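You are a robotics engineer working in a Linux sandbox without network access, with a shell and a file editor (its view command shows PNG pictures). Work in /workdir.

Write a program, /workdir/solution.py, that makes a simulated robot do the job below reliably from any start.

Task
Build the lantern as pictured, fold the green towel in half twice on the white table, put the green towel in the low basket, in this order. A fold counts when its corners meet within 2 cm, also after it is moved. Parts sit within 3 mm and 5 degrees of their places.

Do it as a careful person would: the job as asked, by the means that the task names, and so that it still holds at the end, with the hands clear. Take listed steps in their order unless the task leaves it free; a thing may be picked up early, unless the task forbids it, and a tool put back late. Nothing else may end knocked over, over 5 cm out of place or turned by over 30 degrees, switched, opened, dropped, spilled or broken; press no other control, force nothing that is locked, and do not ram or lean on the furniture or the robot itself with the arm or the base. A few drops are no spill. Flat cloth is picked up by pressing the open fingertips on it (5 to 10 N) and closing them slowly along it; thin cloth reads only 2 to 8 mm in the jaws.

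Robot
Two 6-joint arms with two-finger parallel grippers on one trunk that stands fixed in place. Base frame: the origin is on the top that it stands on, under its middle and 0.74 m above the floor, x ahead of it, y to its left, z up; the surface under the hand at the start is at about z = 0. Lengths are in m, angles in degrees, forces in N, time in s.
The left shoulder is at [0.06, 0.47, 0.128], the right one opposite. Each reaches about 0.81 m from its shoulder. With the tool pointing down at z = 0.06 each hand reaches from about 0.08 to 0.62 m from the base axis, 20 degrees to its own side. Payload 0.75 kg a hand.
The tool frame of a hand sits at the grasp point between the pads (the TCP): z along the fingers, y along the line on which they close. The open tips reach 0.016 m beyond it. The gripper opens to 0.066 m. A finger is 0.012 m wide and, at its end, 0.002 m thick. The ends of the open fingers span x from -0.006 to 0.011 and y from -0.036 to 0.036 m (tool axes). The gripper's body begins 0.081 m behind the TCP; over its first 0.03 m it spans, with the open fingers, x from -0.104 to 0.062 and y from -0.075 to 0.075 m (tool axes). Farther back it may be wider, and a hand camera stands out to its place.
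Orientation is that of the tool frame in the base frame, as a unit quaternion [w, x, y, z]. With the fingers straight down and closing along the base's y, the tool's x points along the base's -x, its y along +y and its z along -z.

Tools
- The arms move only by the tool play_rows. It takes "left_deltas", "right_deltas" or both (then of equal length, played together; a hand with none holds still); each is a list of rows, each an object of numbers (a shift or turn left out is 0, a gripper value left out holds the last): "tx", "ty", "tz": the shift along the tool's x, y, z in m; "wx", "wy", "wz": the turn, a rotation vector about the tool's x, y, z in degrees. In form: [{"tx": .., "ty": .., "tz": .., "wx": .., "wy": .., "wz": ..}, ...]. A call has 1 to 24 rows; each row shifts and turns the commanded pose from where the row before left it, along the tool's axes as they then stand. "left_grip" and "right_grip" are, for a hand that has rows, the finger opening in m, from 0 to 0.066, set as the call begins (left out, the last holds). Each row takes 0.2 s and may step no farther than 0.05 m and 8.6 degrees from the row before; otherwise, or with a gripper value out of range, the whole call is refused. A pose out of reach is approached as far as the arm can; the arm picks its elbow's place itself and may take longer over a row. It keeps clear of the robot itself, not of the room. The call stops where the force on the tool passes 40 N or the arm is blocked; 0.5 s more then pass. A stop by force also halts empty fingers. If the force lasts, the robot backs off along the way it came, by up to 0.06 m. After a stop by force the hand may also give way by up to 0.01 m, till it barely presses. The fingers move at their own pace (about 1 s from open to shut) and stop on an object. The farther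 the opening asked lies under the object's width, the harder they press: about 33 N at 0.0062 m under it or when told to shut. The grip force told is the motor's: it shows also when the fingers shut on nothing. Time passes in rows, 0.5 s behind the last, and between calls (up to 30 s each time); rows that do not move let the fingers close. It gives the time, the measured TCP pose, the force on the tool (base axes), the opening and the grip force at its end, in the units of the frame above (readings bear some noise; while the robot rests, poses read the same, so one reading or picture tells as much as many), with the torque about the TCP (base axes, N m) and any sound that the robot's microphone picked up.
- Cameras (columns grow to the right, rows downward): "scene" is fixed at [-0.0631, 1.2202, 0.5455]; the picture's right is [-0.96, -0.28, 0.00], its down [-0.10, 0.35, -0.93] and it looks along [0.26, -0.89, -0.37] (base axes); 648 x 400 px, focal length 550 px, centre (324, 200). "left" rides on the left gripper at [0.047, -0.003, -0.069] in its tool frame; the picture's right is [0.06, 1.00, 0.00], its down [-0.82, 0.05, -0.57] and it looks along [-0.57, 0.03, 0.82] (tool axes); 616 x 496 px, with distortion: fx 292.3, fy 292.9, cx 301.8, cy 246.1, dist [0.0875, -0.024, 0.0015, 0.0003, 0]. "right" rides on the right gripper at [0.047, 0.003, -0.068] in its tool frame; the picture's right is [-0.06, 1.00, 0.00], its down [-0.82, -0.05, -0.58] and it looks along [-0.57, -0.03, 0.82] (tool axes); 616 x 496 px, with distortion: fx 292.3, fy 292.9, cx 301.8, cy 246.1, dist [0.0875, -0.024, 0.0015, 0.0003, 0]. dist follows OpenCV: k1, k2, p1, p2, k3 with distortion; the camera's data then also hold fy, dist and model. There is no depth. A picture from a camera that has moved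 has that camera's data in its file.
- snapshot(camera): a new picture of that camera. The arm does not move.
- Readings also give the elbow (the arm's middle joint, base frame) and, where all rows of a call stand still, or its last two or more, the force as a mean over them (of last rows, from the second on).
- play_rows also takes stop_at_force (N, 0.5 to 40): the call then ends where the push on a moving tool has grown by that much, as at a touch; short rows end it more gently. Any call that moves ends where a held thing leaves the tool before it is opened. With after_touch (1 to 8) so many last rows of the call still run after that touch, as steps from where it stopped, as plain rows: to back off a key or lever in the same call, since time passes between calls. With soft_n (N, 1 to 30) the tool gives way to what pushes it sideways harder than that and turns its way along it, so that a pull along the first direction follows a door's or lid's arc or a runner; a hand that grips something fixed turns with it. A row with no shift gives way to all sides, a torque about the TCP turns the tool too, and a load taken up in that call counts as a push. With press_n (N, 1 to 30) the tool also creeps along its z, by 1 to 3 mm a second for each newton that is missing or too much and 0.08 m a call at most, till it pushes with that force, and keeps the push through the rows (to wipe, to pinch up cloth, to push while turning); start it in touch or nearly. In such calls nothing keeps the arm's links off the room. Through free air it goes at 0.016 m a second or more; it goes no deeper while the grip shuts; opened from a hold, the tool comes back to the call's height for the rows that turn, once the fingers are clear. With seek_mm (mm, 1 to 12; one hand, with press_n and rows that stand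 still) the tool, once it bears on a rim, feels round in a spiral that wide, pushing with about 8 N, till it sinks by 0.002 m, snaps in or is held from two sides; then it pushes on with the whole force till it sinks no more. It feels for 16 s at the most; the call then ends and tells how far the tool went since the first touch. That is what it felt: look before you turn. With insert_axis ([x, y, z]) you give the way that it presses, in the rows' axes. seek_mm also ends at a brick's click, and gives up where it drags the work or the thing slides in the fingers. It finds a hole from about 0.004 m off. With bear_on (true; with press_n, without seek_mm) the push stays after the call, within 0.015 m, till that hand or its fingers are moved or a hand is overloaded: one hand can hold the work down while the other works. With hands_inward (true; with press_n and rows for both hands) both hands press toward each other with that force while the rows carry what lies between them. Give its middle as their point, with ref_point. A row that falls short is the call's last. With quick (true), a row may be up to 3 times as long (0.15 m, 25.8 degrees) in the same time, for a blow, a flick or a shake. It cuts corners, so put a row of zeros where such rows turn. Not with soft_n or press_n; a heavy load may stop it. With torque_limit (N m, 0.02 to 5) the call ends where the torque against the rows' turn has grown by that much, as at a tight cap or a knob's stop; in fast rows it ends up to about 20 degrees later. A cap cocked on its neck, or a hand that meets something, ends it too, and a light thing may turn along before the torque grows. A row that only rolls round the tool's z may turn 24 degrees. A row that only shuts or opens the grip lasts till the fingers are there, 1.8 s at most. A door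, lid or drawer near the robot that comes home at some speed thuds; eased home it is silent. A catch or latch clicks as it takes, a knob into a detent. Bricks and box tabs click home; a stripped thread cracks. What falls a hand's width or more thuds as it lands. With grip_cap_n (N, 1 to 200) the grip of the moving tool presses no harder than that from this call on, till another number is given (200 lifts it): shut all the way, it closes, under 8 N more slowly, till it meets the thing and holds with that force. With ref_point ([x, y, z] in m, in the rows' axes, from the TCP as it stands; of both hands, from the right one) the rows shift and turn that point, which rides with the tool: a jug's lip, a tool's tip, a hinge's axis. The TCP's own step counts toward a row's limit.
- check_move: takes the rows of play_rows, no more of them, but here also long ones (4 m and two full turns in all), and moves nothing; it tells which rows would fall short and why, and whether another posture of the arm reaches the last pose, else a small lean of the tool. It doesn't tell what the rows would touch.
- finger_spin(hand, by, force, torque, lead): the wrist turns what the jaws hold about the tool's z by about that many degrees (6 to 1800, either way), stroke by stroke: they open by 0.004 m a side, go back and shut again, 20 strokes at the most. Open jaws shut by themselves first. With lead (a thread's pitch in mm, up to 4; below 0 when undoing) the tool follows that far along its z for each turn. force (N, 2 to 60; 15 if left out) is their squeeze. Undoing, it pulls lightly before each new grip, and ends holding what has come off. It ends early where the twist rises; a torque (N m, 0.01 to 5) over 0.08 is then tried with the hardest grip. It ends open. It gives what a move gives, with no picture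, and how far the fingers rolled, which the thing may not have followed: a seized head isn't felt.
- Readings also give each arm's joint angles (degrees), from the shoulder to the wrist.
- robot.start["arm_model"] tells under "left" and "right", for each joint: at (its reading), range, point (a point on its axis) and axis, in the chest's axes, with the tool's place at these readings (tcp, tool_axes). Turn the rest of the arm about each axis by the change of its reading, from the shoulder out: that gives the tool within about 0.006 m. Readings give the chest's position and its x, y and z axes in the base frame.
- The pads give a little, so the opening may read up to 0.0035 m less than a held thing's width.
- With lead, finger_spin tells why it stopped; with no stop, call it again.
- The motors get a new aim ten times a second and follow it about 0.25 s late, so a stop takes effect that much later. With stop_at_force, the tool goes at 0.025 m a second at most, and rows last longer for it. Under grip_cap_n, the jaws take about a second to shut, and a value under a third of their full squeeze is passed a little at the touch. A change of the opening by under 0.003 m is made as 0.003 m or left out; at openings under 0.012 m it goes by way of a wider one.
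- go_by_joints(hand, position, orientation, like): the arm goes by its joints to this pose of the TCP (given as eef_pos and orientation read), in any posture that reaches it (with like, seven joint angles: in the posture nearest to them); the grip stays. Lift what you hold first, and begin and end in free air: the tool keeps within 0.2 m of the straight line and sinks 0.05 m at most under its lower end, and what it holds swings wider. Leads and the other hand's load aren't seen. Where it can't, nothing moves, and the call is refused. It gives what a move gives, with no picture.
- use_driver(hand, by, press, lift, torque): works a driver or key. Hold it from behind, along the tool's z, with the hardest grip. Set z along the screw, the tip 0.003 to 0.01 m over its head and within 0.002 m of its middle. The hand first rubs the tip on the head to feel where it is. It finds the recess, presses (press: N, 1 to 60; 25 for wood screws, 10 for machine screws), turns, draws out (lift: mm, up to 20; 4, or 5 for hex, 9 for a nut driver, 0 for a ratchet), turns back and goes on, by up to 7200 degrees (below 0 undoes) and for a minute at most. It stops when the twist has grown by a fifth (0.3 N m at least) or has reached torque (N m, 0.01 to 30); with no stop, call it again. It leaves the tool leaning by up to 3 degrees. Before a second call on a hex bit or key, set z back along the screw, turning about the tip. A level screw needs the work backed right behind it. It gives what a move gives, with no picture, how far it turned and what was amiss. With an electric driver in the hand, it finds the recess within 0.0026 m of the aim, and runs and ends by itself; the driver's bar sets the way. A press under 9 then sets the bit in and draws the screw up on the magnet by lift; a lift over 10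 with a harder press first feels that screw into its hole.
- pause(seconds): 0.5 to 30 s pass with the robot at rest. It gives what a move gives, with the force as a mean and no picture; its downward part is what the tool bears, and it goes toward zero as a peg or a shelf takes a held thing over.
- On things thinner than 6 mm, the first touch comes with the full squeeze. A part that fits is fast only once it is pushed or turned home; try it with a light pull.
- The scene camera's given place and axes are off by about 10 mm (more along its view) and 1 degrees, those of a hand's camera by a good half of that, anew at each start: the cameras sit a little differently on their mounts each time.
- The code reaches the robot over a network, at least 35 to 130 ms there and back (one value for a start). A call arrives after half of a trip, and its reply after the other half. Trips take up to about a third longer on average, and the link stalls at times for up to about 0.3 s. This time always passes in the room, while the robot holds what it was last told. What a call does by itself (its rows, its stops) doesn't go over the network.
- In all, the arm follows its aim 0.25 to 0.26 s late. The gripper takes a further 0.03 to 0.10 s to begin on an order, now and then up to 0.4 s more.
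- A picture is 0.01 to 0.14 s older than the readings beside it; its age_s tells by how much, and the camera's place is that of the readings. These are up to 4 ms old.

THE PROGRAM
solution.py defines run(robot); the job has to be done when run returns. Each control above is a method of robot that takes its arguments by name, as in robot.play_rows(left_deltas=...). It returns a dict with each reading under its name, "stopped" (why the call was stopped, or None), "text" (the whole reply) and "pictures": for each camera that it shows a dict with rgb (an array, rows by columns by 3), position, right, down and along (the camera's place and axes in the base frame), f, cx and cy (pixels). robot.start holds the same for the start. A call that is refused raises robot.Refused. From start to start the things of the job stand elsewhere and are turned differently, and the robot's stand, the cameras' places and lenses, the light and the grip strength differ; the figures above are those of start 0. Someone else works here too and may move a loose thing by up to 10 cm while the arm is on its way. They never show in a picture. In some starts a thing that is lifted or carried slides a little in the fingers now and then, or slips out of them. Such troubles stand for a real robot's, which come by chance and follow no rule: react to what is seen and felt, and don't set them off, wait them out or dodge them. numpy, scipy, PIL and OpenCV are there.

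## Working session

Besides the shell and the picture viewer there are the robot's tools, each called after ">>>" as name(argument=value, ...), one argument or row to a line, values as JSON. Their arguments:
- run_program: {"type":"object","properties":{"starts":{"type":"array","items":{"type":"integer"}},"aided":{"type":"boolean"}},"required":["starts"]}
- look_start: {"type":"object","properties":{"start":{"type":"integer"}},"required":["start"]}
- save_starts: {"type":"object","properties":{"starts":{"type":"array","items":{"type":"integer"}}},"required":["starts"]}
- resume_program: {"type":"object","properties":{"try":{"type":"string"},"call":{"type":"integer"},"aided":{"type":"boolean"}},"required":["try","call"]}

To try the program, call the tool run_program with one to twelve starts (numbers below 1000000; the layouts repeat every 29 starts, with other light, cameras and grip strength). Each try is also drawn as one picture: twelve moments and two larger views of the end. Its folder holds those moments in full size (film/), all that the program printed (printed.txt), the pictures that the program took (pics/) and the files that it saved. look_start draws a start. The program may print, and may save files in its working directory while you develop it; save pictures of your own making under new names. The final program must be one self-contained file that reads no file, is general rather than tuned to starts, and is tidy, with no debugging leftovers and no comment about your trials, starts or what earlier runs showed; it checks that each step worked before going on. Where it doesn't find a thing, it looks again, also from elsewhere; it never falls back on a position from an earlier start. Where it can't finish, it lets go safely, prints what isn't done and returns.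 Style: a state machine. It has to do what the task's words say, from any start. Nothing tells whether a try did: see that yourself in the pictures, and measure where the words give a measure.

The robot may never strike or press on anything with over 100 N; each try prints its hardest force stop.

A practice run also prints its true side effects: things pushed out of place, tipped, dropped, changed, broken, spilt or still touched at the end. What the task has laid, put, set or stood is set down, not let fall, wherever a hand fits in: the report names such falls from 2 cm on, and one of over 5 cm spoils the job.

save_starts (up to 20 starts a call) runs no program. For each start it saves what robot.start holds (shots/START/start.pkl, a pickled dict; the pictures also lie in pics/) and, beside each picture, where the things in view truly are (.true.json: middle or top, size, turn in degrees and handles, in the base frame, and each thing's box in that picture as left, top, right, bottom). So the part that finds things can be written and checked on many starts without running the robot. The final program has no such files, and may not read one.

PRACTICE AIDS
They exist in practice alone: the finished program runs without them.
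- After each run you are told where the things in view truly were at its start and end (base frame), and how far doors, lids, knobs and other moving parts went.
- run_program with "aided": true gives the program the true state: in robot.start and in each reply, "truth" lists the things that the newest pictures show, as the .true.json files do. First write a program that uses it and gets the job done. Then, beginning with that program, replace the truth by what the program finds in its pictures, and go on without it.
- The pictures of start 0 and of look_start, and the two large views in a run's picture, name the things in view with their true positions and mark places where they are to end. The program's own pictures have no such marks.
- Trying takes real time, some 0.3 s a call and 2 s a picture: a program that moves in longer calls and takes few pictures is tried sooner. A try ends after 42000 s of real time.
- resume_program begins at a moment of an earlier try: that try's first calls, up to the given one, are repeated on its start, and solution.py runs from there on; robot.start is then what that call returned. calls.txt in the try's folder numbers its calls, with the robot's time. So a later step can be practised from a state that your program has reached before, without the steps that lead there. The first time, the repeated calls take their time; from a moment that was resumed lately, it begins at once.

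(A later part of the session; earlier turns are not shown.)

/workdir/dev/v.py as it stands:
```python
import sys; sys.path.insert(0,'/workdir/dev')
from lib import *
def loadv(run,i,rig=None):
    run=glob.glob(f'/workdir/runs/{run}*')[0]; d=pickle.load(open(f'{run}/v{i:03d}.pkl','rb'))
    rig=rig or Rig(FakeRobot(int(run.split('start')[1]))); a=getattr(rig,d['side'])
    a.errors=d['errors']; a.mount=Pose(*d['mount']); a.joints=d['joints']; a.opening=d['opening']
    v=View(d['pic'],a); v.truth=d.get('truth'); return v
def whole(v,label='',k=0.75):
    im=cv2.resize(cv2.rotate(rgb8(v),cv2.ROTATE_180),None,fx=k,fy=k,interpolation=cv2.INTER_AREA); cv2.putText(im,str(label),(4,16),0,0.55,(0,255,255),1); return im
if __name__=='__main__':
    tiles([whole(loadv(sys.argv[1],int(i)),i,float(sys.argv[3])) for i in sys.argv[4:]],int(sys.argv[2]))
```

```bash
cd /workdir && cat src/60_cloth.py && cat src/90_job.py
```

```text
# ---------------------------------------------------------------- finding the towel and the basket

LAYER = 0.005                              # what each layer of the towel adds to its height


def level(layers):
    """Height of the uppermost of so many layers."""
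    return layers * LAYER - 0.002


def cloth_from_above(view, chart, z):
    """On a chart: how much each place looks like the towel, its brightness, and where the view shows it."""
    light, valid = view.from_above(chart, z)
    light = light * view.white / view.white[1] / view.arm.tint + 0.002
    green = np.log(light[..., 1] / light[..., 0]) + 0.5 * np.log(light[..., 1] / light[..., 2])
    return np.float32(np.clip((green - 0.15) / 0.25, 0, 1)), np.float32(np.log(light[..., 1] + 0.01)), np.float32(valid)


def slid(image, cells):
    """The image as it is so many cells farther on."""
    return cv2.warpAffine(image, np.float32([[1, 0, -cells[1]], [0, 1, -cells[0]]]), image.shape[::-1])


def line_mean(image, along, start, end):
    """The mean of an image along a line from each of its cells."""
    half = int(max(abs(start), abs(end))) + 1
    kernel = np.zeros((2 * half + 1, 2 * half + 1), np.float32)
    np.add.at(kernel, tuple(np.int32(np.round(half + np.outer(along[:2], np.linspace(start, end, 200))))), 1 / 200)
    return cv2.filter2D(image, -1, kernel, borderType=cv2.BORDER_CONSTANT)


class Corner:
    """A corner of the cloth, with the heading from its tip into the cloth."""

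    def __init__(self, tip, inward):
        self.tip, self.inward = np.array(tip, float), inward

    def inset(self, depth):
        return self.tip + direction(self.inward) * depth


def find_corner(view, guess, slack, uppermost=True):
    """The corner near a guess: that of the uppermost layer, whose edges cast thin shadows, or that of the outline."""
    step, side_length = MM, 0.06
    chart = Chart(guess.tip - slack - side_length - 0.02, guess.tip + slack + side_length + 0.02, step)
    green, bright, valid = cloth_from_above(view, chart, guess.tip[2])
    scores, headings = [], []
    for side in (1, -1):
        angles, rays = guess.inward + side * 45 + np.arange(-24, 25, 3), []
        for angle in angles:
            along, out = direction(angle), direction(angle + side * 90) * MM / step
            greens, brights = (line_mean(image, along, -0.004 / step, 0.004 / step) for image in (green, bright))
            inside, outside = slid(greens, -2.5 * out), slid(greens, 2.5 * out)
            edge = inside - outside
            if uppermost:
                shadow = slid(brights, 2 * out)
                depth = np.minimum(slid(brights, -2 * out), slid(brights, 11 * out) + 0.02) - shadow
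                edge = 0.6 * edge + inside * outside * depth / (np.abs(depth) + 0.08)
            shown = np.float32(slid(valid, -6 * out) + slid(valid, 11 * out) > 1.99)
            total, count = (line_mean(np.float32(image), along, 0.003 / step, side_length / step) for image in (edge * shown, shown))
            rays.append(total / (count + 0.15) * 1.15 - 0.003 * abs(angle - angles.mean()))
        scores.append(np.max(rays, axis=0))
        headings.append(angles[np.argmax(rays, axis=0)])
    away = np.linalg.norm(chart.points(guess.tip[2]) - guess.tip, axis=2) / slack
    merit = np.where((away < 1) & (valid > 0), scores[0] + scores[1] + 0.5 * np.minimum(*scores) - 0.15 * away, -1)
    cell = np.unravel_index(merit.argmax(), merit.shape)
    score = min(scores[0][cell], scores[1][cell])
    note("corner", chart.place(cell) / MM, headings[0][cell], headings[1][cell], "%.2f %.2f" % (scores[0][cell], scores[1][cell]))
    if merit[cell] < 0 or score < 0.38:
        return None
    return Corner(at_height(chart.place(cell), guess.tip[2]), (headings[0][cell] + headings[1][cell]) / 2)


def ledge_width(view, frame, side, z):
    """How far the uppermost layer ends short of the outline on one side of a corner, by the shadow under its edge."""
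    chart = Chart(frame.p - 0.09, frame.p + 0.09, MM)
    green, bright, _ = cloth_from_above(view, chart, z)
    inward, beside, shadows = np.arange(-0.008, 0.045, MM), np.arange(0.012, 0.06, MM), []
    for skew in range(-12, 13, 3):
        lines = frame.outward(direction(0) * inward[:, None, None] + direction(skew + 90 * side) * beside[:, None])
        greens, brights = (chart.lookup(image, lines).mean(1) for image in (green, bright))
        shadows.append((brights[5:] - brights[1:-4]) * (greens[:-5] > 0.8))
    return inward[3 + np.max(shadows, axis=0).argmax()] if np.max(shadows) > 0.2 else 0.0


class Spread:
    """The towel's outline in some views, and the four-sided figure that it fills or would fill if it lay open."""

    def __init__(self, views, z):
        self.chart = chart = Chart((0.0, -0.62), (0.72, 0.62), 0.002)
        seen, green = np.zeros((2, *chart.shape))
        for view in views:
            cloth, _, valid = cloth_from_above(view, chart, z)
            weight = valid * (view.camera.p[2] / np.sum((chart.points() - view.camera.p) ** 2, axis=2)) ** 2
            seen, green = seen + weight, green + weight * cloth
        mask = cv2.morphologyEx(np.uint8(green > 0.5 * seen), cv2.MORPH_OPEN, disc(2))
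        _, labels, stats, _ = cv2.connectedComponentsWithStats(mask)
        areas = np.r_[0, stats[1:, cv2.CC_STAT_AREA]] * chart.step ** 2
        self.mask, self.area, self.z = np.uint8(labels == areas.argmax()), areas.max(), z
        cells = max(cv2.findContours(self.mask, cv2.RETR_EXTERNAL, cv2.CHAIN_APPROX_NONE)[0], key=len)[:, 0, ::-1]
        self.rim = chart.place(cells)
        self.unseen = self.rim[cv2.erode(np.uint8(seen > 0), disc(3))[tuple(cells.T)] == 0]

    def measure(self):
        """Finds the corners, the middle, the heading of the sides that run away from the robot, and the size."""
        self.corners = self.four_sides(self.z)
        for corner in self.corners:
            outermost = self.rim[(self.rim @ direction(corner.inward)[:2]).argmin()]
            if self.flap(corner) is None and length(outermost - corner.tip[:2]) < 0.035:
                corner.tip = at_height(outermost, self.z) - direction(corner.inward) * 0.003
        a, b, c, d = (at_height(corner.tip, 0) for corner in self.corners)
        self.middle, self.turn = (a + b + c + d) / 4, heading(b + c - a - d + np.cross(c + d - a - b, UP))
        self.depth, self.width = length(b + c - a - d) / 2, length(c + d - a - b) / 2
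        return self

    def leading_spot(self, way, margin):
        """The place on the towel that lies foremost when it slides this way, a margin inside its rim."""
        inside = cv2.distanceTransform(self.mask, cv2.DIST_L2, 5) * self.chart.step
        spots = self.middle + unit(way) * np.arange(0, 0.3, 0.005)[:, None]
        return spots[np.flatnonzero(np.r_[True, self.chart.lookup(inside, spots)[1:] >= margin]).max()]

    def four_sides(self, z):
        """The corners in turn: near right, far right, far left, near left."""
        tangents = np.roll(self.rim, -6, 0) - np.roll(self.rim, 6, 0)
        facing = np.degrees(np.arctan2(tangents[:, 1], tangents[:, 0])) - 90
        turn = max(range(-44, 46), key=lambda t: np.exp(-(((facing - t + 45) % 90 - 45) / 8) ** 2).sum() * (1 - abs(t) / 200))
        sides = []
        for nominal in turn + np.array([180, 270, 0, 90]):
            lines = []
            for angle in nominal + np.arange(-18, 19):
                normal = direction(angle)[:2]
                offsets = self.rim[np.abs(wrapped(facing - angle)) < 25] @ normal
                support = (np.abs(offsets - offsets[:, None]) < 0.003).sum(1)
                lines += [(support.max(), angle, offsets[support == support.max()].mean())] if len(offsets) else []
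            if not lines:
                raise Trouble("the towel's outline has no four sides")
            sides.append(max(lines)[1:])
        return [Corner(at_height(np.linalg.solve([direction(a)[:2], direction(b)[:2]], [s, t]), z), a + wrapped(b - a) / 2 + 180)
                for (a, s), (b, t) in zip(sides, sides[1:] + sides[:1])]

    def flap(self, corner):
        """Where a corner should lie that has been turned over onto the towel; None if it lies out flat."""
        nearest = self.rim[np.linalg.norm(self.rim - corner.tip[:2], axis=1).argmin()]
        if length(nearest - corner.tip[:2]) < 0.025:
            return None
        crease = self.rim[np.linalg.norm(self.rim - nearest, axis=1) < 0.7 * length(nearest - corner.tip[:2])]
        normal = at_height(np.linalg.svd(crease - crease.mean(0), full_matrices=False)[2][1], 0)
        depth = (at_height(crease.mean(0), 0) - corner.tip) @ normal
        tip = corner.tip + normal * 2 * depth
        return Corner(at_height(tip, level(2)), 2 * heading(normal) + 180 - corner.inward)


class Basket:
    """The low wire basket: the middle of its floor and the heading of its long sides."""

    LENGTH, WIDTH, HEIGHT = 0.368, 0.188, 0.068    # of its rim
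    FLOOR = 0.005

    def __init__(self, middle, turn):
        self.frame, self.middle, self.turn = Pose(middle, about_z(turn)), middle, turn

    def clearance(self, points):
        beyond = np.abs(self.frame.inward(points)) - [self.LENGTH / 2, self.WIDTH / 2, self.HEIGHT]
        return np.where(beyond.max(1) > 0, np.linalg.norm(np.maximum(beyond, 0), axis=1), beyond.max(1)).min()

    def overstep(self, points):
        """How far beyond its walls those of the points lie that are lower than its rim."""
        beyond = np.abs(self.frame.inward(points)) - [self.LENGTH / 2, self.WIDTH / 2, self.HEIGHT]
        return beyond[beyond[:, 2] < 0.003, :2].max()


def find_basket(views, near, sides_needed, turns=np.arange(-90, 90, 1.5)):
    """The basket near a place, by the dark wire of its rim; None unless so many of its sides show."""
    chart = Chart(near - 0.42, near + 0.42, 0.003)
    wire, seen = np.zeros((2, *chart.shape), np.float32)
    for view in views:
        light, valid = view.from_above(chart, Basket.HEIGHT)
        bright = np.log(light[..., 1] + 0.02)
        valid = cv2.erode(np.uint8(valid & ~(cv2.morphologyEx(np.uint8(is_green(light)), cv2.MORPH_OPEN, disc(3)) > 0)), disc(2))
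        wire += valid * np.clip(cv2.morphologyEx(bright, cv2.MORPH_BLACKHAT, disc(3)), 0, 1.2) * np.clip(1.5 - 5 * light[..., 1], 0, 1)
        seen += valid
    shown = np.float32(seen > 0)
    wire = blurred(wire / np.maximum(seen, 1), 0.6)
    best = (0.0, None, None)
    for turn in turns:
        sides = []
        for angle, long, apart in ((turn, Basket.LENGTH, Basket.WIDTH), (turn + 90, Basket.WIDTH, Basket.LENGTH)):
            half, out = (long / 2 - 0.015) / chart.step, direction(angle + 90) / chart.step
            total, count = (line_mean(image, direction(angle), -half, half) for image in (wire, shown))
            line = total / (count + 0.1)
            sides += [slid(line, out * way * apart / 2) - 0.5 * slid(line, out * way * (apart / 2 + 0.009)) for way in (1, -1)]
        merit = np.mean(sides, axis=0) + np.sort(sides, axis=0)[-sides_needed]
        if merit.max() > best[0]:
            cell = np.unravel_index(merit.argmax(), merit.shape)
            best = (merit.max(), Basket(at_height(chart.place(cell), 0), turn), sorted(side[cell] for side in sides))
    note("basket", best[1] and best[1].middle / MM, best[1] and best[1].turn, np.array(best[2] or [0]) * 100)
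    return best[1] if best[1] and best[2][-sides_needed] > 0.3 else None


# ---------------------------------------------------------------- the job

class Job:
    """The state machine. Each state does one step and names the next; trouble leads to its fallback state."""

    FALLBACK = {"survey": "survey", "place_foot": "put_back", "pick_part": "put_back", "stand_part_up": "put_back",
                "fit_part": "put_back", "check_part": "put_back", "put_back": "put_back", "find_basket": "find_basket",
                "even_end": "even_side", "even_side": "pick_up_towel", "check_basket": "finish", "even_in_basket": "finish"}
    PATIENCE = 10                          # setbacks allowed for one part or one fold
    TOLERANCE = {1: 0.021, 2: 0.045}       # how far apart the corners of each fold may seem to lie

    def __init__(self, robot):
        self.rig = Rig(robot)
        self.lantern, self.towel = Lantern(self.rig), None
        self.state, self.setbacks, self.attempts = "survey", 0, 0
        self.parts = list(PARTS)           # still to be put in place
        self.carried = False               # whether the part in turn has been over the lantern
        self.good_folds, self.in_basket = 0, False

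    def step(self):
        try:
            self.state = getattr(self, self.state)()
        except (Trouble, self.rig.robot.Refused) as trouble:
            print(f"{self.state}: {trouble}")
            note("TROUBLE", trouble)
            self.setbacks += 4 if self.state == "survey" else 1
            if self.state == "finish":
                self.state = None
            else:
                self.state = self.FALLBACK.get(self.state, "let_go") if self.setbacks <= self.PATIENCE else "finish"

    def park(self, arm, bearing):
        arm.travel(Pose(at_height(arm.shoulder + direction(bearing) * 0.24, 0.24), hand_axes(bearing)), 0.2, OPEN)

    def survey(self):
        self.park(self.rig.right, 40)
        self.lantern.survey()
        self.park(self.rig.left, 0)
        self.lantern.calibrate_other_arm(self.rig.right)
        self.park(self.rig.right, 40)
        return "place_foot"

    def next_part(self):
        self.parts.pop(0)
        self.setbacks, self.carried = 0, False
        return "pick_part" if self.parts else "find_basket"

    def place_foot(self):
        site = self.lantern.site()
        if length((site - self.lantern.places[FOOT])[:2]) > 0.01:
            self.lantern.pick(FOOT)
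            self.lantern.set_down(FOOT, site)
            if not self.lantern.find_foot(self.rig.left.look(), 0.006):
                raise Trouble("the foot does not stand where it was set down")
        return self.next_part()

    def pick_part(self):
        self.lantern.pick(self.parts[0])
        return "stand_part_up" if is_lying(Pose(R=self.lantern.tilt)) else "fit_part"

    def stand_part_up(self):
        self.lantern.set_down(self.parts[0], self.lantern.stood_at)
        return "pick_part"

    def fit_part(self):
        self.carried = True
        self.lantern.fit(self.parts[0])
        return "check_part"

    def check_part(self):
        self.carried = False
        if not self.lantern.is_seated(self.parts[0]):
            raise Trouble(f"the {self.parts[0].name} does not sit in its place")
        self.lantern.accept(self.parts[0])
        return self.next_part()

    def put_back(self):
        fallen = self.lantern.part_lost or self.carried and not self.lantern.is_holding()
        self.lantern.put_back(self.parts[0])
        self.carried, self.lantern.part_lost = fallen, False
        if self.lantern.foot_lost:
            self.lantern.look_for(FOOT)
        if self.parts[0] is FOOT:
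            return "place_foot"
        return "check_part" if fallen else "pick_part"

    def find_basket(self):
        self.towel = self.towel or Towel(self.rig, self.lantern.places[FOOT])
        self.towel.find_basket()
        return "look_at_towel"

    def look_at_towel(self):
        towel = self.towel
        towel.look_over()
        if self.good_folds == 2 and towel.hands.basket.overstep(towel.spread.middle[None]) < 0:
            return "check_basket"
        self.good_folds = min(self.good_folds, towel.folds)
        if towel.folds > self.good_folds:
            return "check_fold"
        if towel.folds == 0 and towel.flaps():
            return "open_flap"
        return "slide_towel" if towel.out_of_place() else ("fold_once", "fold_twice", "even_end")[towel.folds]

    def attempt(self, action):
        """Does something to the towel, unless that has been tried too often."""
        self.attempts += 1
        if self.attempts > self.PATIENCE:
            self.setbacks = self.PATIENCE
            raise Trouble("the towel does not do as it should")
        action()

    def open_flap(self):
        self.attempt(self.towel.open_flap)
        return "look_at_towel"

    def slide_towel(self):
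        self.attempt(self.towel.slide)
        return "look_at_towel"

    def fold_once(self):
        self.attempt(self.towel.fold_once)
        return "look_at_towel"

    def fold_twice(self):
        self.attempt(self.towel.fold_twice)
        return "look_at_towel"

    def check_fold(self):
        if self.towel.misfit() > self.TOLERANCE[self.towel.folds]:
            print("check_fold: the corners do not meet")
            return "open_fold"
        self.good_folds, self.setbacks, self.attempts = self.towel.folds, 0, 0
        return "slide_towel" if self.towel.out_of_place() else ("fold_twice", "even_end")[self.good_folds - 1]

    def open_fold(self):
        self.attempt(self.towel.open_fold)
        return "look_at_towel"

    def even_end(self):
        return "even_end" if self.towel.even_up(OPEN_END, 0.0) else "even_side"

    def even_side(self):
        return "even_side" if self.towel.even_up(OPEN_SIDE, 0.0) else "pick_up_towel"

    def pick_up_towel(self):
        self.attempt(self.towel.pick_up)
        return "lay_in_basket"

    def lay_in_basket(self):
        self.towel.lay_in()
        return "check_basket"

    def check_basket(self):
        self.in_basket = self.towel.lies_in_basket()
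        return "even_in_basket" if self.in_basket else "finish"

    def even_in_basket(self):
        return "even_in_basket" if self.towel.even_up(OPEN_END, Basket.FLOOR) else "finish"

    def let_go(self):
        self.towel.hands.let_go()
        return "find_basket" if self.good_folds == 2 else "look_at_towel"

    def finish(self):
        """Frees both hands, takes them out of the way and tells what is left undone."""
        undone = [f"the lantern's {shape.name} is not in its place" for shape in self.parts]
        undone += ["the towel is not folded twice"] * (self.good_folds < 2) + ["the towel is not in the basket"] * (not self.in_basket)
        if self.in_basket and self.towel.ledges.get(OPEN_END, np.inf) > self.TOLERANCE[1]:
            undone.append("the corners of the towel are not seen to meet")
        print("Not done: " + "; ".join(undone) if undone else "Done.")
        if self.towel:
            self.towel.hands.let_go()
        elif self.lantern.held is not None:
            self.lantern.put_back(self.parts[0])
        self.park(self.rig.left, -20)
        self.park(self.rig.right, 20)


def run(robot):
    job = Job(robot)
    while job.state:
        job.step()
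```

```bash
cd /workdir && sed -n 274,348p src/70_towel.py; cat dev/t_ledge2.py; cat mk.sh final.sh; cat dev/tb.py
```

```text
                continue

    def scoop(self, pinch):
        """Shuts the fingers on two layers in stages. The inner one pins them, the outer one scoops along the table."""
        pin = pinch.arm.target.outward(TIPS) + pinch.gape(pinch.opening, rise_angle(2, pinch.opening))
        for opening, lift in ((0.037, 0), (0.026, 0), (0.014, 0), (0, 0.002)):
            lean = rise_angle(2, opening)
            self.narrow(pinch.arm, opening, pinch.pose(pin + UP * lift - pinch.gape(opening or 0.006, lean), lean), 0.007)

    def slice_under(self, pinch, corner):
        """Draws the outer fingertip along the edge and in under all four layers; then the inner one comes down on them."""
        arm, way = pinch.arm, [(share * pinch.depth, pinch.aside - beside) for share, beside in SLICE]
        frame, rim = self.sight_edge(pinch, corner, 4, [(x + 0.02, y, SLICE_LEAN) for x, y in way])
        places = [frame.outward(np.array([x + edge_at(rim, y), y, 0])) for x, y in way]

        def outer_tip_at(place, opening=pinch.opening):
            return pinch.pose(place + pinch.gape(opening, SLICE_LEAN), SLICE_LEAN)

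        start = outer_tip_at(places[0])
        if self.basket.clearance(start.outward(hand_hull(pinch.opening))) < 0.005:
            raise Trouble("the basket is in the hand's way")
        arm.play(arm.line(start.shifted(UP * 0.025)), pinch.opening)
        table = UP * (self.touch(arm, start.outward(TIPS), start.R) - start.outward(TIPS)[2] - 0.001)
        note("pinch", arm.side, "depth", pinch.depth / MM, "edge", np.array([edge_at(rim, y) for x, y in way]) / MM, "nod", pinch.nod, "touch", table[2] / MM + 1)
        arm.move(*(outer_tip_at(place + table) for place in places), step=0.005, free=False)
        for opening in (0.035, 0.02, 0):
            self.narrow(arm, opening, outer_tip_at(places[-1] + table, opening or 0.012), 0.005)

    def tug(self, pinch, pin):
        """Draws the uppermost layer toward the edge: the outer fingertip pins those that stand out, the inner one drags it."""
        arm, narrower = pinch.arm, pinch.opening - TUG_STROKE
        start = pinch.pose(pin + pinch.gape(pinch.opening, TUG_LEAN), TUG_LEAN)
        if self.basket.overstep(pin[None]) < 0 < self.basket.overstep(start.outward(hand_hull(pinch.opening))):
            raise Trouble("the basket is in the hand's way")
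        arm.play(arm.line(start.shifted(UP * 0.035)), pinch.opening)
        self.touch(arm, start.outward(TIPS), start.R)
        note("tips", (arm.target.p - start.p + pin) / MM, arm.force, "room", self.basket.overstep(start.outward(hand_hull(pinch.opening))) / MM)
        self.narrow(arm, narrower, arm.target.shifted(-pinch.gape(TUG_STROKE, TUG_LEAN)), 0.007)
        self.narrow(arm, narrower, arm.target.shifted(UP * 0.04 - pinch.along * 0.014), 0.005)

    def carry(self, stops, summit, free=False):
        """Moves the hands together through their stops; after so many of these there is no way back."""
        self.paths = {arm: [arm.aim] + track(arm, stops[arm]) for arm in stops}
        self.summit = sum(stop[2] for stop in next(iter(stops.values()))[:summit])
        note("room", *[min(self.room(a, a.true_pose(q), 0.005) for q in p[len(p) // 2:]) / MM for a, p in self.paths.items()])
        self.rig.play({arm: path[1:] for arm, path in self.paths.items()}, {}, free=free)
        note("carried", *[(arm.tips - stops[arm][-1][0]) / MM for arm in stops], *[arm.opening / MM for arm in stops])
        self.paths = {}

    def release(self, *arms, opening=0.04, away=UP * 0.05):
        self.rig.play({arm: [None] * 4 for arm in arms}, {arm: opening for arm in arms}, free=False)
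        self.rig.play({arm: track(arm, [(arm.target.outward(TIPS) + away, arm.target.R, 5)]) for arm in arms}, {})

    def let_go(self):
        """Ends a carry that was cut short, at its nearer end, and opens the hands there."""
        paths, self.paths = self.paths, {}
        if any(EMPTY < arm.opening < 0.03 for arm in paths):
            row = int(np.mean([np.abs(np.array(path) - arm.joints).sum(1).argmin() for arm, path in paths.items()]))
            self.rig.play({arm: path[row:] if row > self.summit else path[row:0:-1] for arm, path in paths.items()}, {}, free=False)
        for arm in (self.left, self.right):
            if EMPTY < arm.opening < 0.03 and arm.tips[2] > 0.1:
                arm.play(track(arm, [(at_height(arm.tips, 0.09), arm.target.R, 12)]), free=False)
            if arm.opening < 0.03 or arm.tips[2] < 0.03:
                self.release(arm, opening=max(0.04, arm.opening), away=-arm.target.R[:, 2] * 0.06)


class Towel:
    """The towel's part of the job. The first fold goes from far to near, the second from left to right."""

    def __init__(self, rig, lantern):
        self.hands, self.left, self.right = Hands(rig, lantern), rig.left, rig.right
        self.rig = rig
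        self.spread = None                 # the towel as last seen
        self.size = None                   # of the open towel
        self.folds = 0
import sys; sys.path.insert(0,'/workdir/dev')
from v import *
import re
class Unpick(pickle.Unpickler):
    def persistent_load(s,p): return {'robot':lambda:None,'shape':lambda:globals()[p[1].upper()],'none':lambda:None,'class':lambda:globals()[p[1]]}[p[0]]()
def cases(*runs):
    for d in sorted(sum([glob.glob('/workdir/runs/%s*'%a) for a in runs],[])):
        st=None; got=None; c=None
        for l in open(d+'/notes.txt'):
            if l.startswith('=='):
                if got:
                    job=Unpick(open(d+'/ck%03d.pkl'%int(l.split('call')[1].split()[0]),'rb')).load(); oc=job.towel.open_corner
                    edge=1 if st=='even_side' else -1
                    yield d.split('/')[-1],got[0],edge,0.005*(st=='even_in_basket'),Pose(at_height(oc.tip,0),about_z(oc.inward-45*edge)),got[1],got[2]
                st=l.split()[1]; got=None
            elif l.startswith('# '): n=int(l.split()[1])
            elif l.startswith('TRUTH'): c=np.array([list(map(int,p.split(','))) for p in l.split()[1:5]])
            elif l.startswith('ledge'): got=(n,float(l.split()[1]),c)
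def profiles(view,frame,side,z,skews=range(-12,13,3),beside=np.arange(0.012,0.06,MM)):
    chart=Chart(frame.p-0.09,frame.p+0.09,MM); green,bright,_=cloth_from_above(view,chart,z); inward=np.arange(-0.008,0.045,MM); sh=[]
    for skew in skews:
        lines=frame.outward(direction(0)*inward[:,None,None]+direction(skew+90*side)*beside[:,None])
        g,b=(chart.lookup(im,lines).mean(1) for im in (green,bright)); sh.append((b[5:]-b[1:-4])*(g[:-5]>0.8))
    return inward[3:-2],np.max(sh,axis=0)
if __name__=='__main__':
    for run,n,edge,floor,frame,seen,c in cases(*sys.argv[1:]):
        if run.endswith('298') and np.ptp(c[:,:2],axis=0).max()>32: continue
        x,s=profiles(loadv(run,n),frame,edge,floor+level(4)); t=(c@frame.R)[:,0]; t-=t.min()
        pk=[i for i in range(1,len(s)-1) if s[i]>=s[max(0,i-2):i+3].max() and s[i]>0.07]
        print(run[-3:],n,'SE'[edge<0]+' B'[floor>0],'true',np.int32(t.round()),'seen %d'%seen,' '.join('%d:%.2f'%(x[i]/MM,s[i]) for i in pk))
#!/bin/bash
# usage: mk.sh [python lines]  builds the practice solution.py from src/*, the practice hooks and the given lines
cd /workdir; (cat src/*.py dev/note.py dev/hooks.py; for x in "$@"; do if [ -f "$x" ]; then cat "$x"; else echo "$x"; fi; done) > solution.py; python3 -c "import ast;ast.parse(open('/workdir/solution.py').read())" && wc -l solution.py
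#!/bin/bash
# builds the tidy solution.py
cd /workdir; cat src/*.py | grep -v -E '^\s*note\(|^\s*at = arm\.tips|self\.force = ' | sed -e "s/; tr(self, '')//" > solution.py
python3 -c "import ast;ast.parse(open('/workdir/solution.py').read())" && wc -l solution.py; grep -n -E 'note\(|\btr\(|truth|open\(|pickle|print\(' solution.py
# corner offsets from the second fold on
import sys,glob,re,numpy as np
for d in sorted(sum([glob.glob('/workdir/runs/%s*'%a) for a in sys.argv[1:]],[])):
    out=[]; tag=''; st=''; last=None; two=False
    for l in list(open(d+'/notes.txt'))+['== end']:
        l=re.sub(' +',' ',l).replace('[ ','[').replace(' ]',']').strip()
        if l.startswith('=='):
            if last is not None and st!='pick_up_towel' and np.ptp(last[:,:2],axis=0).max()<80:
                c=last; e=c-c[0]; e=np.c_[-e[:,0],-e[:,1]] if c[0,1]<-300 else np.c_[-e[:,1],e[:,0]]
                if not (st.startswith('even') and 'F' not in tag): out.append('%s%s p%d,%d,%d l%d,%d,%d M%d'%({'fold_twice':'F2','slide_towel':'sl','lay_in_basket':'\n      BASKET'}.get(st,'SIDE' if st=='even_side' else 'tug' if st.startswith('even') else st),tag,*e[1:,0],*e[1:,1],max(np.linalg.norm((a-b)[:2]) for a in c for b in c)))
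                else: out.append(tag.replace('L','S') if st=='even_side' else tag)
            elif '!' in tag or st=='pick_up_towel': out.append(st[:4]+tag)
            st=l.split()[1]; last=None; tag=''
        elif l.startswith('TRUTH'): last=np.array([list(map(int,p.split(','))) for p in l.split()[1:5]])
        elif l.startswith('ledge'): tag+=' L%.0f'%float(l.split()[1])
        elif l.startswith('shut') and st in('pick_up_towel',): tag+=' w'+l.split()[1]
        elif l.startswith('tips'): f=re.findall(r'\[(.*?)\]',l); tag+=' F%.0f'%float(f[1].split()[2])+(' r%.0f'%-float(l.split()[-1]) if st=='even_in_basket' else '')
        elif l.startswith('TROUBLE'): tag+=' !'+l[8:50]
    print(d[-3:],' |'.join(out))
```

```bash
cd /workdir && python3 dev/tb.py 155 2>&1 | cut -c1-170 | head -150
```

```text
283 pick !the fingers have missed the band |pick !the crown has been moved |F2 p12,13,3 l2,6,9 M14 |sl p11,13,2 l3,6,9 M14 |tug L14 F10 p11,15,21 l3,6,11 M23 | L10 | S2 |
      BASKET p9,5,10 l2,3,7 M12 | L13
286 pick !the crown is not held as it should be |F2 p11,19,5 l-2,2,4 M19 |sl p11,19,5 l-1,3,5 M19 |tug L17 F8 p14,21,20 l-2,4,12 M23 | L4 | S0 |pick w10.6 |
      BASKET p6,3,-5 l-7,-3,-6 M11 | L13
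290 pick !the glass has been moved |chec !the crown does not sit in its place |F2 p13,4,-4 l-3,2,18 M27 | L11 | S4 |pick w9.9 |
      BASKET p6,-3,-14 l0,5,18 M26 | L10
291 surv !some of the lantern's parts are not in sig |F2 p13,10,-2 l6,9,5 M15 |tug L17 F10 p14,11,5 l7,8,6 M15 | L7 | S4 |pick w11.2 |
      BASKET p8,1,-1 l8,10,4 M11 | L12
292 pick !the fingers have missed the band |F2 p11,12,-3 l0,2,0 M15 |tug L17 F6 p10,13,-1 l1,2,-1 M14 | L13 | S0 |pick w10.5 |
      BASKET p8,4,-12 l0,1,-6 M20 |tug L22 F8 r29 p8,4,-6 l0,1,-6 M15 | L12
293 pick !a finger has come down on the glass |fit_ !stopped in row 10 (left hand): the held th |F2 p11,10,-10 l-10,0,-3 M22 |tug L21 F12 p17,19,4 l-6,3,-3 M19 |tug L15 F
      BASKET p10,14,-4 l-9,5,-2 M19 |tug L21 F6 r22 p12,14,-2 l-8,7,0 M17 |tug L17 F11 r14 p12,13,0 l-7,6,0 M14 |tug L15 F13 r17 p12,14,1 l-6,7,0 M15 | L13
294 F2 p12,9,-5 l-4,1,2 M18 |tug L18 F10 p13,10,3 l-4,2,3 M13 | L8 | S9 |pick w10.3 |
      BASKET p5,6,-3 l-7,2,-1 M10 | L8
295 F2 p12,9,-16 l-1,5,-13 M30 |tug L33 F10 p13,10,-9 l0,5,-14 M26 |tug L18 F5 p14,11,-2 l0,6,-16 M25 | L13 | S0 |pick w10.5 |
      BASKET p4,12,-12 l-14,-11,6 M29 |tug L24 F7 r28 p4,11,-13 l-15,-11,3 M27 | !a corner of the towel is not where it was
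296 pick !the tealight has been moved |F2 p12,13,6 l1,8,11 M15 |sl p12,13,5 l2,9,10 M15 | L12 |SIDE L14 F6 p12,14,5 l1,6,4 M15 | S4 |pick w10.8 |
      BASKET p8,7,1 l0,7,5 M9 | L9
297 F2 p8,19,-2 l-6,0,4 M21 |sl p8,19,-2 l-6,0,4 M21 |tug L19 F10 p10,21,2 l-6,2,4 M21 | L18 |SIDE L12 F8 p10,21,2 l-6,0,-2 M21 | S1 |pick w9.6 |
      BASKET p3,6,-12 l-7,-3,-4 M18 |tug L18 F12 r33 p4,8,-4 l-8,-2,-2 M12 | L12
298 pick !stopped in row 4 (left hand): the held thi |pick !stopped in row 4 (left hand): the held thi |pick !the fingers have missed the band |F2 p10,27,11 l-1,5,7 M27 |
299 surv !the right hand does not see the lantern's  |pick !the glass has been moved |F2 p12,3,-4 l3,5,13 M18 |tug L20 F10 p13,4,-2 l4,6,13 M17 |tug L18 F6 p12,2,0 l5,6,1
      BASKET p15,1,-3 l8,7,10 M18 |tug L22 F12 r33 p15,0,-4 l8,6,9 M19 | L21
```

```bash
cd /workdir && python3 dev/t_ledge2.py 155 2>&1 | cut -c1-130
```

```text
283 96 E  true [13  2  0 11] seen 14 13:2.00
283 98 E  true [21 10  6  0] seen 10 2:0.09 5:0.28 10:0.33 13:0.21 18:0.25 21:0.20 27:0.12 41:0.09
283 100 S  true [ 0  3  6 11] seen 2 2:0.41 41:0.08
283 109 EB true [10  1  5  0] seen 13 8:0.14 13:0.25
286 88 E  true [19  8  0 14] seen 17 -3:0.22 17:2.44 34:0.08 37:0.08
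286 90 E  true [21  7  0  1] seen 4 4:1.79 23:0.10 28:0.10
286 92 S  true [2 0 6 3] seen 0 1:0.17 39:0.09
286 101 EB true [ 6  0  3 11] seen 13 13:0.34
290 107 E  true [13  0  9 16] seen 11 2:0.69 11:1.76 23:1.62
290 109 S  true [ 3  0  5 21] seen 4 4:0.32 20:0.28 31:0.09
290 117 EB true [ 6  0  9 18] seen 10 -3:0.09 10:0.37 13:0.34 24:0.22 34:0.10
291 109 E  true [13  0  3 15] seen 17 2:1.82 17:1.99
291 111 E  true [14  0  3  9] seen 7 -1:0.55 6:1.77 26:0.10 37:0.07
291 113 S  true [0 7 8 6] seen 4 4:0.39 12:0.12 32:0.08 40:0.13
291 121 EB true [ 9  0  7 10] seen 12 4:0.18 12:0.38 31:0.07
292 99 E  true [12  1  0 15] seen 17 -2:0.21 2:0.37 17:2.22
292 101 E  true [13  3  0 14] seen 13 5:0.21 13:2.16
292 103 S  true [1 2 3 0] seen 0 4:0.24 6:0.10 37:0.09 40:0.09
292 112 EB true [ 8  0  4 20] seen 22 1:0.17 12:0.14 22:0.52
292 114 EB true [ 8  0  4 14] seen 12 12:0.42 36:0.07
293 96 E  true [11  0  1 21] seen 21 -2:0.32 5:0.26 10:0.39 21:2.19
293 98 E  true [19  2  0 15] seen 15 6:0.24 15:1.92 39:0.08
293 100 E  true [20  2  0 14] seen 15 -1:0.09 2:0.17 15:1.92 41:0.08
293 102 S  true [5 0 8 0] seen 3 2:0.36 40:0.10
293 110 EB true [14  4  0 18] seen 21 -2:0.33 5:0.09 10:0.23 20:0.44
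293 112 EB true [14  2  0 16] seen 17 6:0.16 17:0.30 27:0.18 37:0.08
293 114 EB true [13  1  0 13] seen 15 13:0.42 33:0.08
293 116 EB true [14  2  0 13] seen 13 -1:0.11 2:0.07 13:0.25 21:0.15
294 84 E  true [12  0  3 17] seen 18 2:0.53 6:0.36 18:2.10 38:0.07
294 86 E  true [13  0  3 10] seen 8 8:1.73
294 88 S  true [4 0 6 7] seen 9 9:0.44 33:0.07 41:0.11
294 96 EB true [6 1 0 9] seen 8 8:0.38
295 87 E  true [12  0  3 27] seen 33 2:0.42 5:0.49 12:0.36 17:0.36 21:0.08 33:2.22
295 89 E  true [13  0  3 21] seen 18 1:0.47 8:0.30 18:2.11
295 91 E  true [14  0  3 15] seen 13 1:0.42 13:2.11 24:0.63 38:0.08
295 93 S  true [16 17 23  0] seen 0 35:0.11
295 101 EB true [14  0  2 21] seen 24 2:0.11 8:0.12 13:0.27 24:0.43 32:0.07
296 93 E  true [13  1  0  8] seen 12 -3:0.25 1:0.37 12:1.99 28:0.08
296 95 S  true [ 0  2  9 10] seen 14 -4:0.10 0:0.09 13:0.45
296 97 S  true [0 1 6 4] seen 4 4:0.49
296 105 EB true [8 0 0 7] seen 9 9:0.44 26:0.07
297 91 E  true [19 11  0 21] seen 19 0:0.50 5:0.38 8:0.33 19:2.09 39:0.09
297 93 E  true [21 11  0 19] seen 18 0:0.07 6:0.07 18:1.79 38:0.12
297 95 S  true [ 6  0  8 10] seen 12 9:0.25 12:0.26
297 97 S  true [6 0 6 4] seen 1 1:0.32 18:0.08 40:0.12
297 106 EB true [ 6  3  0 18] seen 18 18:0.55 34:0.07
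297 108 EB true [ 8  4  0 12] seen 12 12:0.38 28:0.09
298 101 E  true [27 17  0 16] seen 21 -2:0.17 8:0.17 21:2.31
298 104 E  true [26 15  0 14] seen 18 -1:0.10 4:0.08 18:2.16 35:0.08 38:0.07 41:0.07
298 106 E  true [26 15  0 12] seen 15 13:1.68 35:0.10 39:0.09
298 108 E  true [26 16  0 11] seen 13 13:1.83 39:0.09
298 110 S  true [ 0  0 10  6] seen 2 -2:0.33 1:0.37 36:0.11 39:0.11
298 121 E  true [28 18  0 13] seen 17 17:2.13 34:0.07 37:0.07
298 123 E  true [29 18  0  7] seen 10 10:1.85 30:0.10 35:0.10
298 125 S  true [1 0 6 5] seen -2 -2:0.41 38:0.11
299 115 E  true [12  0  9 16] seen 20 1:0.50 11:2.01 20:2.20 40:0.09
299 117 E  true [13  0  9 15] seen 18 4:0.25 9:1.23 18:1.93
299 119 E  true [12  0 10 12] seen 13 13:2.03 41:0.09
299 121 S  true [ 0  5  6 10] seen 7 -1:0.10 6:0.26 36:0.07
299 129 EB true [16  0 14 18] seen 22 13:0.20 22:0.49 41:0.08
299 131 EB true [16  0 15 19] seen 21 21:0.43 40:0.11
```

```bash
cd /workdir && grep -n -A200 'fold_twice' runs/155_start298/notes.txt | grep -v -E '^[0-9]+-(corner|#)' | cut -c1-170 | head -120
```

```text
249:== fold_twice call 356 real 561
252-pinch left nod 0 off -1.3 touch 3.5 a 43.3 side 50.5 [ 0.9 -0.9  0.6]
253-shut 7.8
254-TRUTH 197,-169,3 195,-179,7 192,273,13 212,266,4 | rel 5,-442 3,-452 20,-7 | out 192,273,13 195,-179,7 339,-165,6 316,289,20 top 36 open 0.50
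255-room 149.2
256-carried [-0.5  1.6 -0.7] 7.4
259-goal left [-0. -3.]
260-room 126.8
261-carried [ 1.8 -0.2  1.8] 7.4
262-TRUTH 196,-169,3 195,-179,7 201,-196,6 203,-180,22 | rel -5,27 -6,17 2,16 | out 194,42,22 201,-196,6 342,-190,20 336,38,3 top 34 open 0.27
263-== look_at_towel call 377 real 619
267-spread 2 355.5 [269.1 -72. ] 2.8 [ 202.1 -196.3] [ 348.3 -185.9] [334.   48.2] [191.8  46.1]
268-== check_fold call 384 real 626
272-misfit left [ 4. 17.] [9. 3.]
273-== slide_towel call 388 real 632
274-slid right 0 [269.1 -72.    0. ] [ 5.9 31.3  0. ] -2.8 [ 3.4 -1.3 13.2] [-3.7 -8.   5.1]
275-TRUTH 202,-136,3 200,-146,7 207,-163,6 208,-147,22 | rel -5,27 -7,17 1,16 | out 208,75,21 207,-163,6 348,-161,19 351,64,3 top 33 open 0.28
276-== look_at_towel call 405 real 669
279-spread 2 364.3 [280.1 -40. ] -1.2 [ 208.  -164.2] [ 352.2 -160. ] [352.2  72. ] [207.9  92.2]
280-== even_end call 409 real 672
284-ledge 21.0
285-tips [ 229.  -157.8    2. ] [-0.2 -2.   9.2] room 249.1
286-TRUTH 200,-164,3 199,-175,8 207,-190,4 205,-176,23 | rel -7,26 -8,15 -2,14 | out 195,48,22 207,-190,4 347,-181,16 338,45,3 top 33 open 0.28
287-== even_end call 426 real 706
293-ledge 18.0
294-tips [ 228. -184.    2.] [ 0.2 -1.4  7.7] room 222.9
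295-TRUTH 199,-184,3 199,-195,8 207,-210,4 204,-198,22 | rel -8,26 -8,15 -3,12 | out 189,26,22 207,-210,4 346,-198,14 331,29,3 top 33 open 0.27
296-== even_end call 446 real 740
300-ledge 15.0
301-tips [ 228.1 -202.     3.5] [ 0.3 -0.5  7.5] room 205.0
302-STOPPED 461 stopped in row 3 (right hand): the held thing left the tool; the commanded pose is now the measured one
303-TRUTH 198,-199,3 198,-209,8 207,-225,4 204,-214,22 | rel -9,26 -9,16 -3,11 | out 185,11,22 207,-225,4 345,-210,13 327,17,3 top 33 open 0.28
304-== even_end call 463 real 770
308-ledge 13.0
309-TRUTH 198,-199,3 198,-209,8 207,-225,4 204,-214,22 | rel -9,26 -9,16 -3,11 | out 185,11,22 207,-225,4 345,-210,13 327,17,3 top 33 open 0.28
310-== even_side call 467 real 773
314-ledge 2.0
315-TRUTH 198,-199,3 198,-209,8 207,-225,4 204,-214,22 | rel -9,26 -9,16 -3,11 | out 185,11,22 207,-225,4 345,-210,13 327,17,3 top 33 open 0.28
316-== pick_up_towel call 471 real 777
319-pinch right depth 36.0 edge [17.9 12.7  5.6  1.7  3. ] nod 0 touch 2.2
320-STOPPED 483 stopped in row 9 (right hand): the force on the tool passed its limit at 40 N (the readings are from after the stop); the commanded pose is now the measur
321-TROUBLE stopped in row 9 (right hand): the force on the tool passed its limit at 40 N (the readings are from after the stop)
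322-TRUTH 198,-195,3 198,-206,8 204,-216,31 202,-201,46 | rel -6,21 -6,10 -2,15 | out 185,11,22 204,-216,31 336,-213,10 327,17,3 top 46 open 0.26
323-== let_go call 484 real 801
324-TRUTH 196,-196,3 196,-206,8 202,-224,4 201,-212,22 | rel -6,28 -6,18 -1,12 | out 185,11,22 202,-224,4 341,-212,11 327,17,3 top 33 open 0.28
325-== find_basket call 487 real 808
327-basket [ 461. -450.    0.] 3.0 [69.2 80.2 83.6 94.7]
330-basket [ 461. -447.    0.] 3.0 [68.1 73.1 80.6 90.5]
331-== look_at_towel call 493 real 818
335-spread 2 359.2 [264.5 -96. ] 4.1 [ 204.1 -224.3] [ 344.3 -209.9] [327.9  26.3] [181.7  23.9]
336-== slide_towel call 499 real 823
337-slid right 0 [264.5 -96.    0. ] [10.5 57.5  0. ] -4.1 [ 2.2 -0.5 14.4] [-3.1 -8.7  2.9]
338-TRUTH 204,-136,3 203,-146,8 209,-164,4 208,-151,22 | rel -5,28 -6,18 -1,13 | out 209,73,22 209,-164,4 348,-161,11 351,65,3 top 33 open 0.28
339-== look_at_towel call 512 real 856
342-spread 2 362.4 [280.5 -39. ] -0.4 [ 210.  -164.2] [ 352.2 -158.1] [352.2  76.1] [207.9  90.1]
343-== even_end call 516 real 858
347-ledge 17.0
348-tips [ 231. -158.    2.] [-0.3  0.   8.2] room 248.5
349-TRUTH 206,-144,3 205,-155,8 211,-173,4 210,-166,18 | rel -5,29 -6,18 -1,7 | out 202,61,6 211,-173,4 352,-166,10 347,63,3 top 33 open 0.27
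350-== even_end call 537 real 893
354-ledge 10.0
355-TRUTH 206,-144,3 205,-155,8 211,-173,4 210,-166,18 | rel -5,29 -6,18 -1,7 | out 202,61,6 211,-173,4 352,-166,10 347,63,3 top 33 open 0.27
356-== even_side call 541 real 896
360-ledge -2.0
361-TRUTH 206,-144,3 205,-155,8 211,-173,4 210,-166,18 | rel -5,29 -6,18 -1,7 | out 202,61,6 211,-173,4 352,-166,10 347,63,3 top 33 open 0.27
362-== pick_up_towel call 545 real 899
365-pinch right depth 36.0 edge [11.2  9.9  3.3  0.4  1. ] nod 0 touch 2.0
366-shut 12.1
367-TRUTH 208,-145,3 212,-155,9 215,-163,20 211,-155,45 | rel -7,18 -3,8 -4,8 | out 202,56,10 215,-163,20 343,-173,8 345,59,4 top 46 open 0.26
368-room 148.4
369-carried [ 0.4 -2.  -1.2] 7.4
371-left behind 100.0 100.0
372-room 111.4
373-carried [3.2 3.3 5.1] 7.4
374-TROUBLE the lowest layer has stayed on the table
375-TRUTH 176,-163,3 212,-146,19 213,-149,24 214,-150,54 | rel -37,-14 -1,3 1,-1 | out 176,-163,3 327,-183,26 342,35,3 198,43,3 top 54 open 0.26
376-== let_go call 564 real 947
377-TRUTH 173,-170,3 202,-180,7 208,-195,45 202,-185,39 | rel -35,25 -6,15 -6,10 | out 196,35,3 173,-170,3 341,-193,26 340,27,3 top 50 open 0.28
378-== find_basket call 567 real 954
380-basket [ 461. -450.    0.] 3.0 [66.1 79.2 86.8 90.7]
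383-basket [ 461. -447.    0.] 3.0 [69.7 73.9 81.3 92.9]
384-== look_at_towel call 573 real 965
387-spread 2 374.5 [262.7 -77.9] -0.6 [ 168.6 -206.3] [ 350.4 -191.8] [336.   38.2] [196.   48.3]
388-== slide_towel call 577 real 968
389-slid right 0 [262.7 -77.9   0. ] [12.3 39.1  0. ] 0.6 [ 1.5 -1.1 14.4] [-3.5 -8.1  3.1]
390-TRUTH 188,-133,3 217,-143,7 223,-168,4 216,-152,20 | rel -35,35 -6,25 -7,16 | out 209,71,3 223,-168,4 359,-154,22 353,65,3 top 32 open 0.28
391-== look_at_towel call 590 real 993
394-spread 2 378.2 [279.5 -40.9] -1.0 [ 185.7 -170.1] [ 366.2 -154. ] [354.2  72.1] [212.   88.2]
395-== even_end call 594 real 996
401-ledge 19.0
402-tips [ 246.8 -158.5    3.5] [0.8 0.3 5.2] room 247.4
403-TRUTH 189,-147,3 218,-156,7 224,-182,5 216,-168,19 | rel -35,35 -6,26 -8,14 | out 205,59,3 224,-182,5 358,-167,18 349,57,3 top 31 open 0.29
404-== even_end call 612 real 1024
408-ledge 17.0
409-tips [ 248.9 -171.5    2. ] [-0.4  0.2  8.5] room 234.3
410-TRUTH 190,-157,3 219,-165,7 225,-193,4 217,-180,17 | rel -35,36 -6,28 -8,13 | out 201,49,3 225,-193,4 360,-174,17 345,50,3 top 31 open 0.29
411-== even_end call 630 real 1051
415-ledge 14.0
416-tips [ 247.9 -181.8    2. ] [0.4 0.3 8.1] room 224.1
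417-TRUTH 191,-159,3 220,-167,7 226,-196,3 218,-186,15 | rel -35,37 -6,29 -8,10 | out 199,44,4 226,-196,3 362,-175,14 343,49,3 top 30 open 0.28
418-== even_end call 647 real 1077
422-ledge 11.0
423-TRUTH 191,-159,3 220,-167,7 226,-196,3 218,-186,15 | rel -35,37 -6,29 -8,10 | out 199,44,4 226,-196,3 362,-175,14 343,49,3 top 30 open 0.28
424-== even_side call 651 real 1080
428-ledge 0.0
429-TRUTH 191,-159,3 220,-167,7 226,-196,3 218,-186,15 | rel -35,37 -6,29 -8,10 | out 199,44,4 226,-196,3 362,-175,14 343,49,3 top 30 open 0.28
430-== pick_up_towel call 655 real 1083
433-pinch right depth 44.0 edge [ 0.  18.4  9.3  4.2  6.7] nod 0 touch 1.9
434-shut 9.7
435-TRUTH 198,-160,3 233,-161,6 226,-168,7 216,-186,37 | rel -28,8 7,7 -10,-18 | out 201,39,17 216,-186,37 346,-181,10 343,43,14 top 47 open 0.27
436-room 141.9
437-carried [ 0.4 -1.8 -1.6] 9.0
439-left behind 67.38331 100.0
440-room 99.7
441-carried [3.1 0.9 3. ] 8.6
442-TROUBLE the lowest layer has stayed on the table
443-TRUTH 181,-169,3 239,-161,15 229,-171,15 221,-186,44 | rel -48,2 10,10 -8,-15 | out 200,35,3 181,-169,3 354,-167,29 344,33,3 top 54 open 0.27
444-== let_go call 675 real 1130
445-TRUTH 176,-172,3 219,-183,3 220,-210,3 209,-199,36 | rel -44,38 -1,27 -11,11 | out 200,31,3 176,-172,3 352,-181,29 344,25,3 top 46 open 0.28
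446-== find_basket call 678 real 1137
```

```bash
cd /workdir && for s in 295 290 299 293 294; do echo "--- $s"; grep -A26 '== fold_twice' runs/155_start$s/notes.txt | grep -v -E '^(corner|#|room|==)' | cut -c1-150 | head -11; done; sed -n 478,486p runs/155_start298/calls.txt | cut -c1-200; grep -n -A12 'def tug' bak_src_17/70_towel.py; grep -n -B1 -A14 'def narrow' src/70_towel.py
```

```text
--- 295
pinch left nod 0 off 1.0 touch 2.4 a 43.4 side 50.4 [-0.3 -0.1 -2.5]
shut 6.2
TRUTH 185,-110,3 184,-122,7 200,306,46 199,318,29 | rel -15,-416 -16,-428 -1,12 | out 199,318,29 184,-122,7 329,-109,5 299,345,17 top 46 open 0.50
carried [ 0.1  3.1 -1.8] 4.6
goal left [ 1. -5.]
carried [ 1.6  0.3 -0.8] 4.3
TRUTH 185,-110,3 184,-122,8 190,-119,16 172,-94,14 | rel -5,9 -6,-3 -18,25 | out 187,114,3 184,-122,8 329,-109,5 331,95,20 top 58 open 0.28
spread 2 361.8 [250.1  -4.6] -3.4 [ 158.  -124.4] [ 324.1 -112.1] [334.3  97.9] [184.1 120.3]
misfit left [-16.  29.] [-13.   35.8]
--- 290
pinch left nod 0 off 1.6 touch 3.2 a 43.4 side 51.2 [0.4 0.  5.4]
STOPPED 385 stopped in row 3 (left hand): the held thing left the tool; the commanded pose is now the measured one
shut 6.1
TRUTH 200,-150,3 198,-161,5 208,267,24 231,266,4 | rel -8,-417 -10,-428 23,-1 | out 208,267,24 198,-161,5 344,-155,4 325,293,22 top 31 open 0.50
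carried [-0.2  2.6 -3. ] 4.6
goal left [-1.  1.]
carried [ 1.1 -3.2  3.5] 4.6
TRUTH 201,-150,3 198,-163,6 203,-154,17 219,-146,27 | rel -2,4 -5,-9 16,8 | out 196,58,16 198,-163,6 344,-156,32 339,63,17 top 45 open 0.26
spread 2 348.8 [269.1 -50.5] 1.7 [ 194.  -164.2] [ 350.2 -156. ] [342.2  60.1] [189.9  58.2]
misfit left [19. 18.] [19. 12.]
--- 299
pinch left nod 0 off -1.6 touch 2.7 a 43.6 side 50.7 [ 0.3 -1.5 -1. ]
shut 7.1
TRUTH 187,-155,3 189,-166,6 191,269,24 200,264,12 | rel -4,-424 -2,-435 9,-5 | out 191,269,24 189,-166,6 330,-159,3 305,296,20 top 34 open 0.50
carried [-1.1  0.2 -0.2] 7.1
goal left [ 3. -1.]
carried [ 1.4  0.7 -2. ] 7.1
TRUTH 187,-158,3 190,-170,7 192,-161,19 200,-154,23 | rel -5,3 -2,-9 8,7 | out 184,54,18 190,-170,7 335,-160,29 333,56,3 top 40 open 0.27
spread 2 342.4 [270.5 -55. ] 2.4 [ 196.  -170.2] [ 352.2 -160. ] [342.   58.2] [191.8  52.1]
misfit left [-1. 14.] [-1.  8.]
--- 293
pinch left nod 0 off 1.6 touch 1.9 a 43.4 side 50.8 [-0.1 -0.1  3. ]
shut 7.6
TRUTH 196,-160,3 188,-170,17 202,263,47 207,273,26 | rel -6,-423 -14,-433 5,10 | out 207,273,26 188,-170,17 333,-158,15 310,296,11 top 47 open 0.49
carried [-1.4  2.  -3. ] 7.3
goal left [ 2. -7.]
carried [ 0.5 -0.5  1.3] 7.3
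TRUTH 193,-165,3 183,-176,10 193,-175,14 190,-155,22 | rel 0,10 -10,-1 -3,20 | out 183,-176,10 330,-172,32 338,44,3 197,58,4 top 37 open 0.27
spread 2 359.5 [262.6 -61. ] -2.0 [ 179.9 -176.2] [ 338.2 -174. ] [336.2  46. ] [196.   60.2]
misfit left [ 7. 25.] [ 1.9 20.1]
--- 294
pinch left nod 0 off 0.4 touch 2.7 a 43.5 side 50.9 [-1.6  0.1  1.5]
shut 6.6
TRUTH 191,-166,3 189,-177,17 190,258,32 206,266,18 | rel 1,-424 -1,-435 16,8 | out 190,258,32 189,-177,17 333,-168,6 311,286,12 top 34 open 0.50
carried [ 0.4  1.1 -0.8] 6.4
goal left [ 2. -5.]
carried [ 1.1  1.  -0.7] 6.4
TRUTH 191,-168,3 187,-180,8 192,-177,14 193,-163,21 | rel -1,9 -5,-3 1,14 | out 189,46,19 187,-180,8 333,-178,28 338,40,3 top 36 open 0.27
spread 2 350.1 [266. -65.] -1.9 [ 185.9 -180.1] [ 340.2 -178.1] [338.2  42.1] [200.   56.2]
misfit left [ 5. 18.] [ 3.9 19.1]
478 746.9 s play_rows
479 748.2 s play_rows
480 749.0 s play_rows
481 749.8 s play_rows
482 754.5 s play_rows
483 757.2 s play_rows
484 757.2 s snapshot
485 758.6 s play_rows
486 760.4 s play_rows
267-
268:    def narrow(self, arm, opening, pose, step):
269-        """Sets the grip on the way to a pose; loose cloth between the fingers comes and goes, so that is no slip."""
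270-        for attempt in range(3):
271-            try:
272-                return arm.play(arm.line(pose, step=step) + [None] * (1 if opening else 3), opening, free=False)
273-            except Slip:
274-                continue
275-
276-    def scoop(self, pinch):
277-        """Shuts the fingers on two layers in stages. The inner one pins them, the outer one scoops along the table."""
278-        pin = pinch.arm.target.outward(TIPS) + pinch.gape(pinch.opening, rise_angle(2, pinch.opening))
279-        for opening, lift in ((0.037, 0), (0.026, 0), (0.014, 0), (0, 0.002)):
280-            lean = rise_angle(2, opening)
281-            self.narrow(pinch.arm, opening, pinch.pose(pin + UP * lift - pinch.gape(opening or 0.006, lean), lean), 0.007)
282-grep: bak_src_17/70_towel.py: No such file or directory
```

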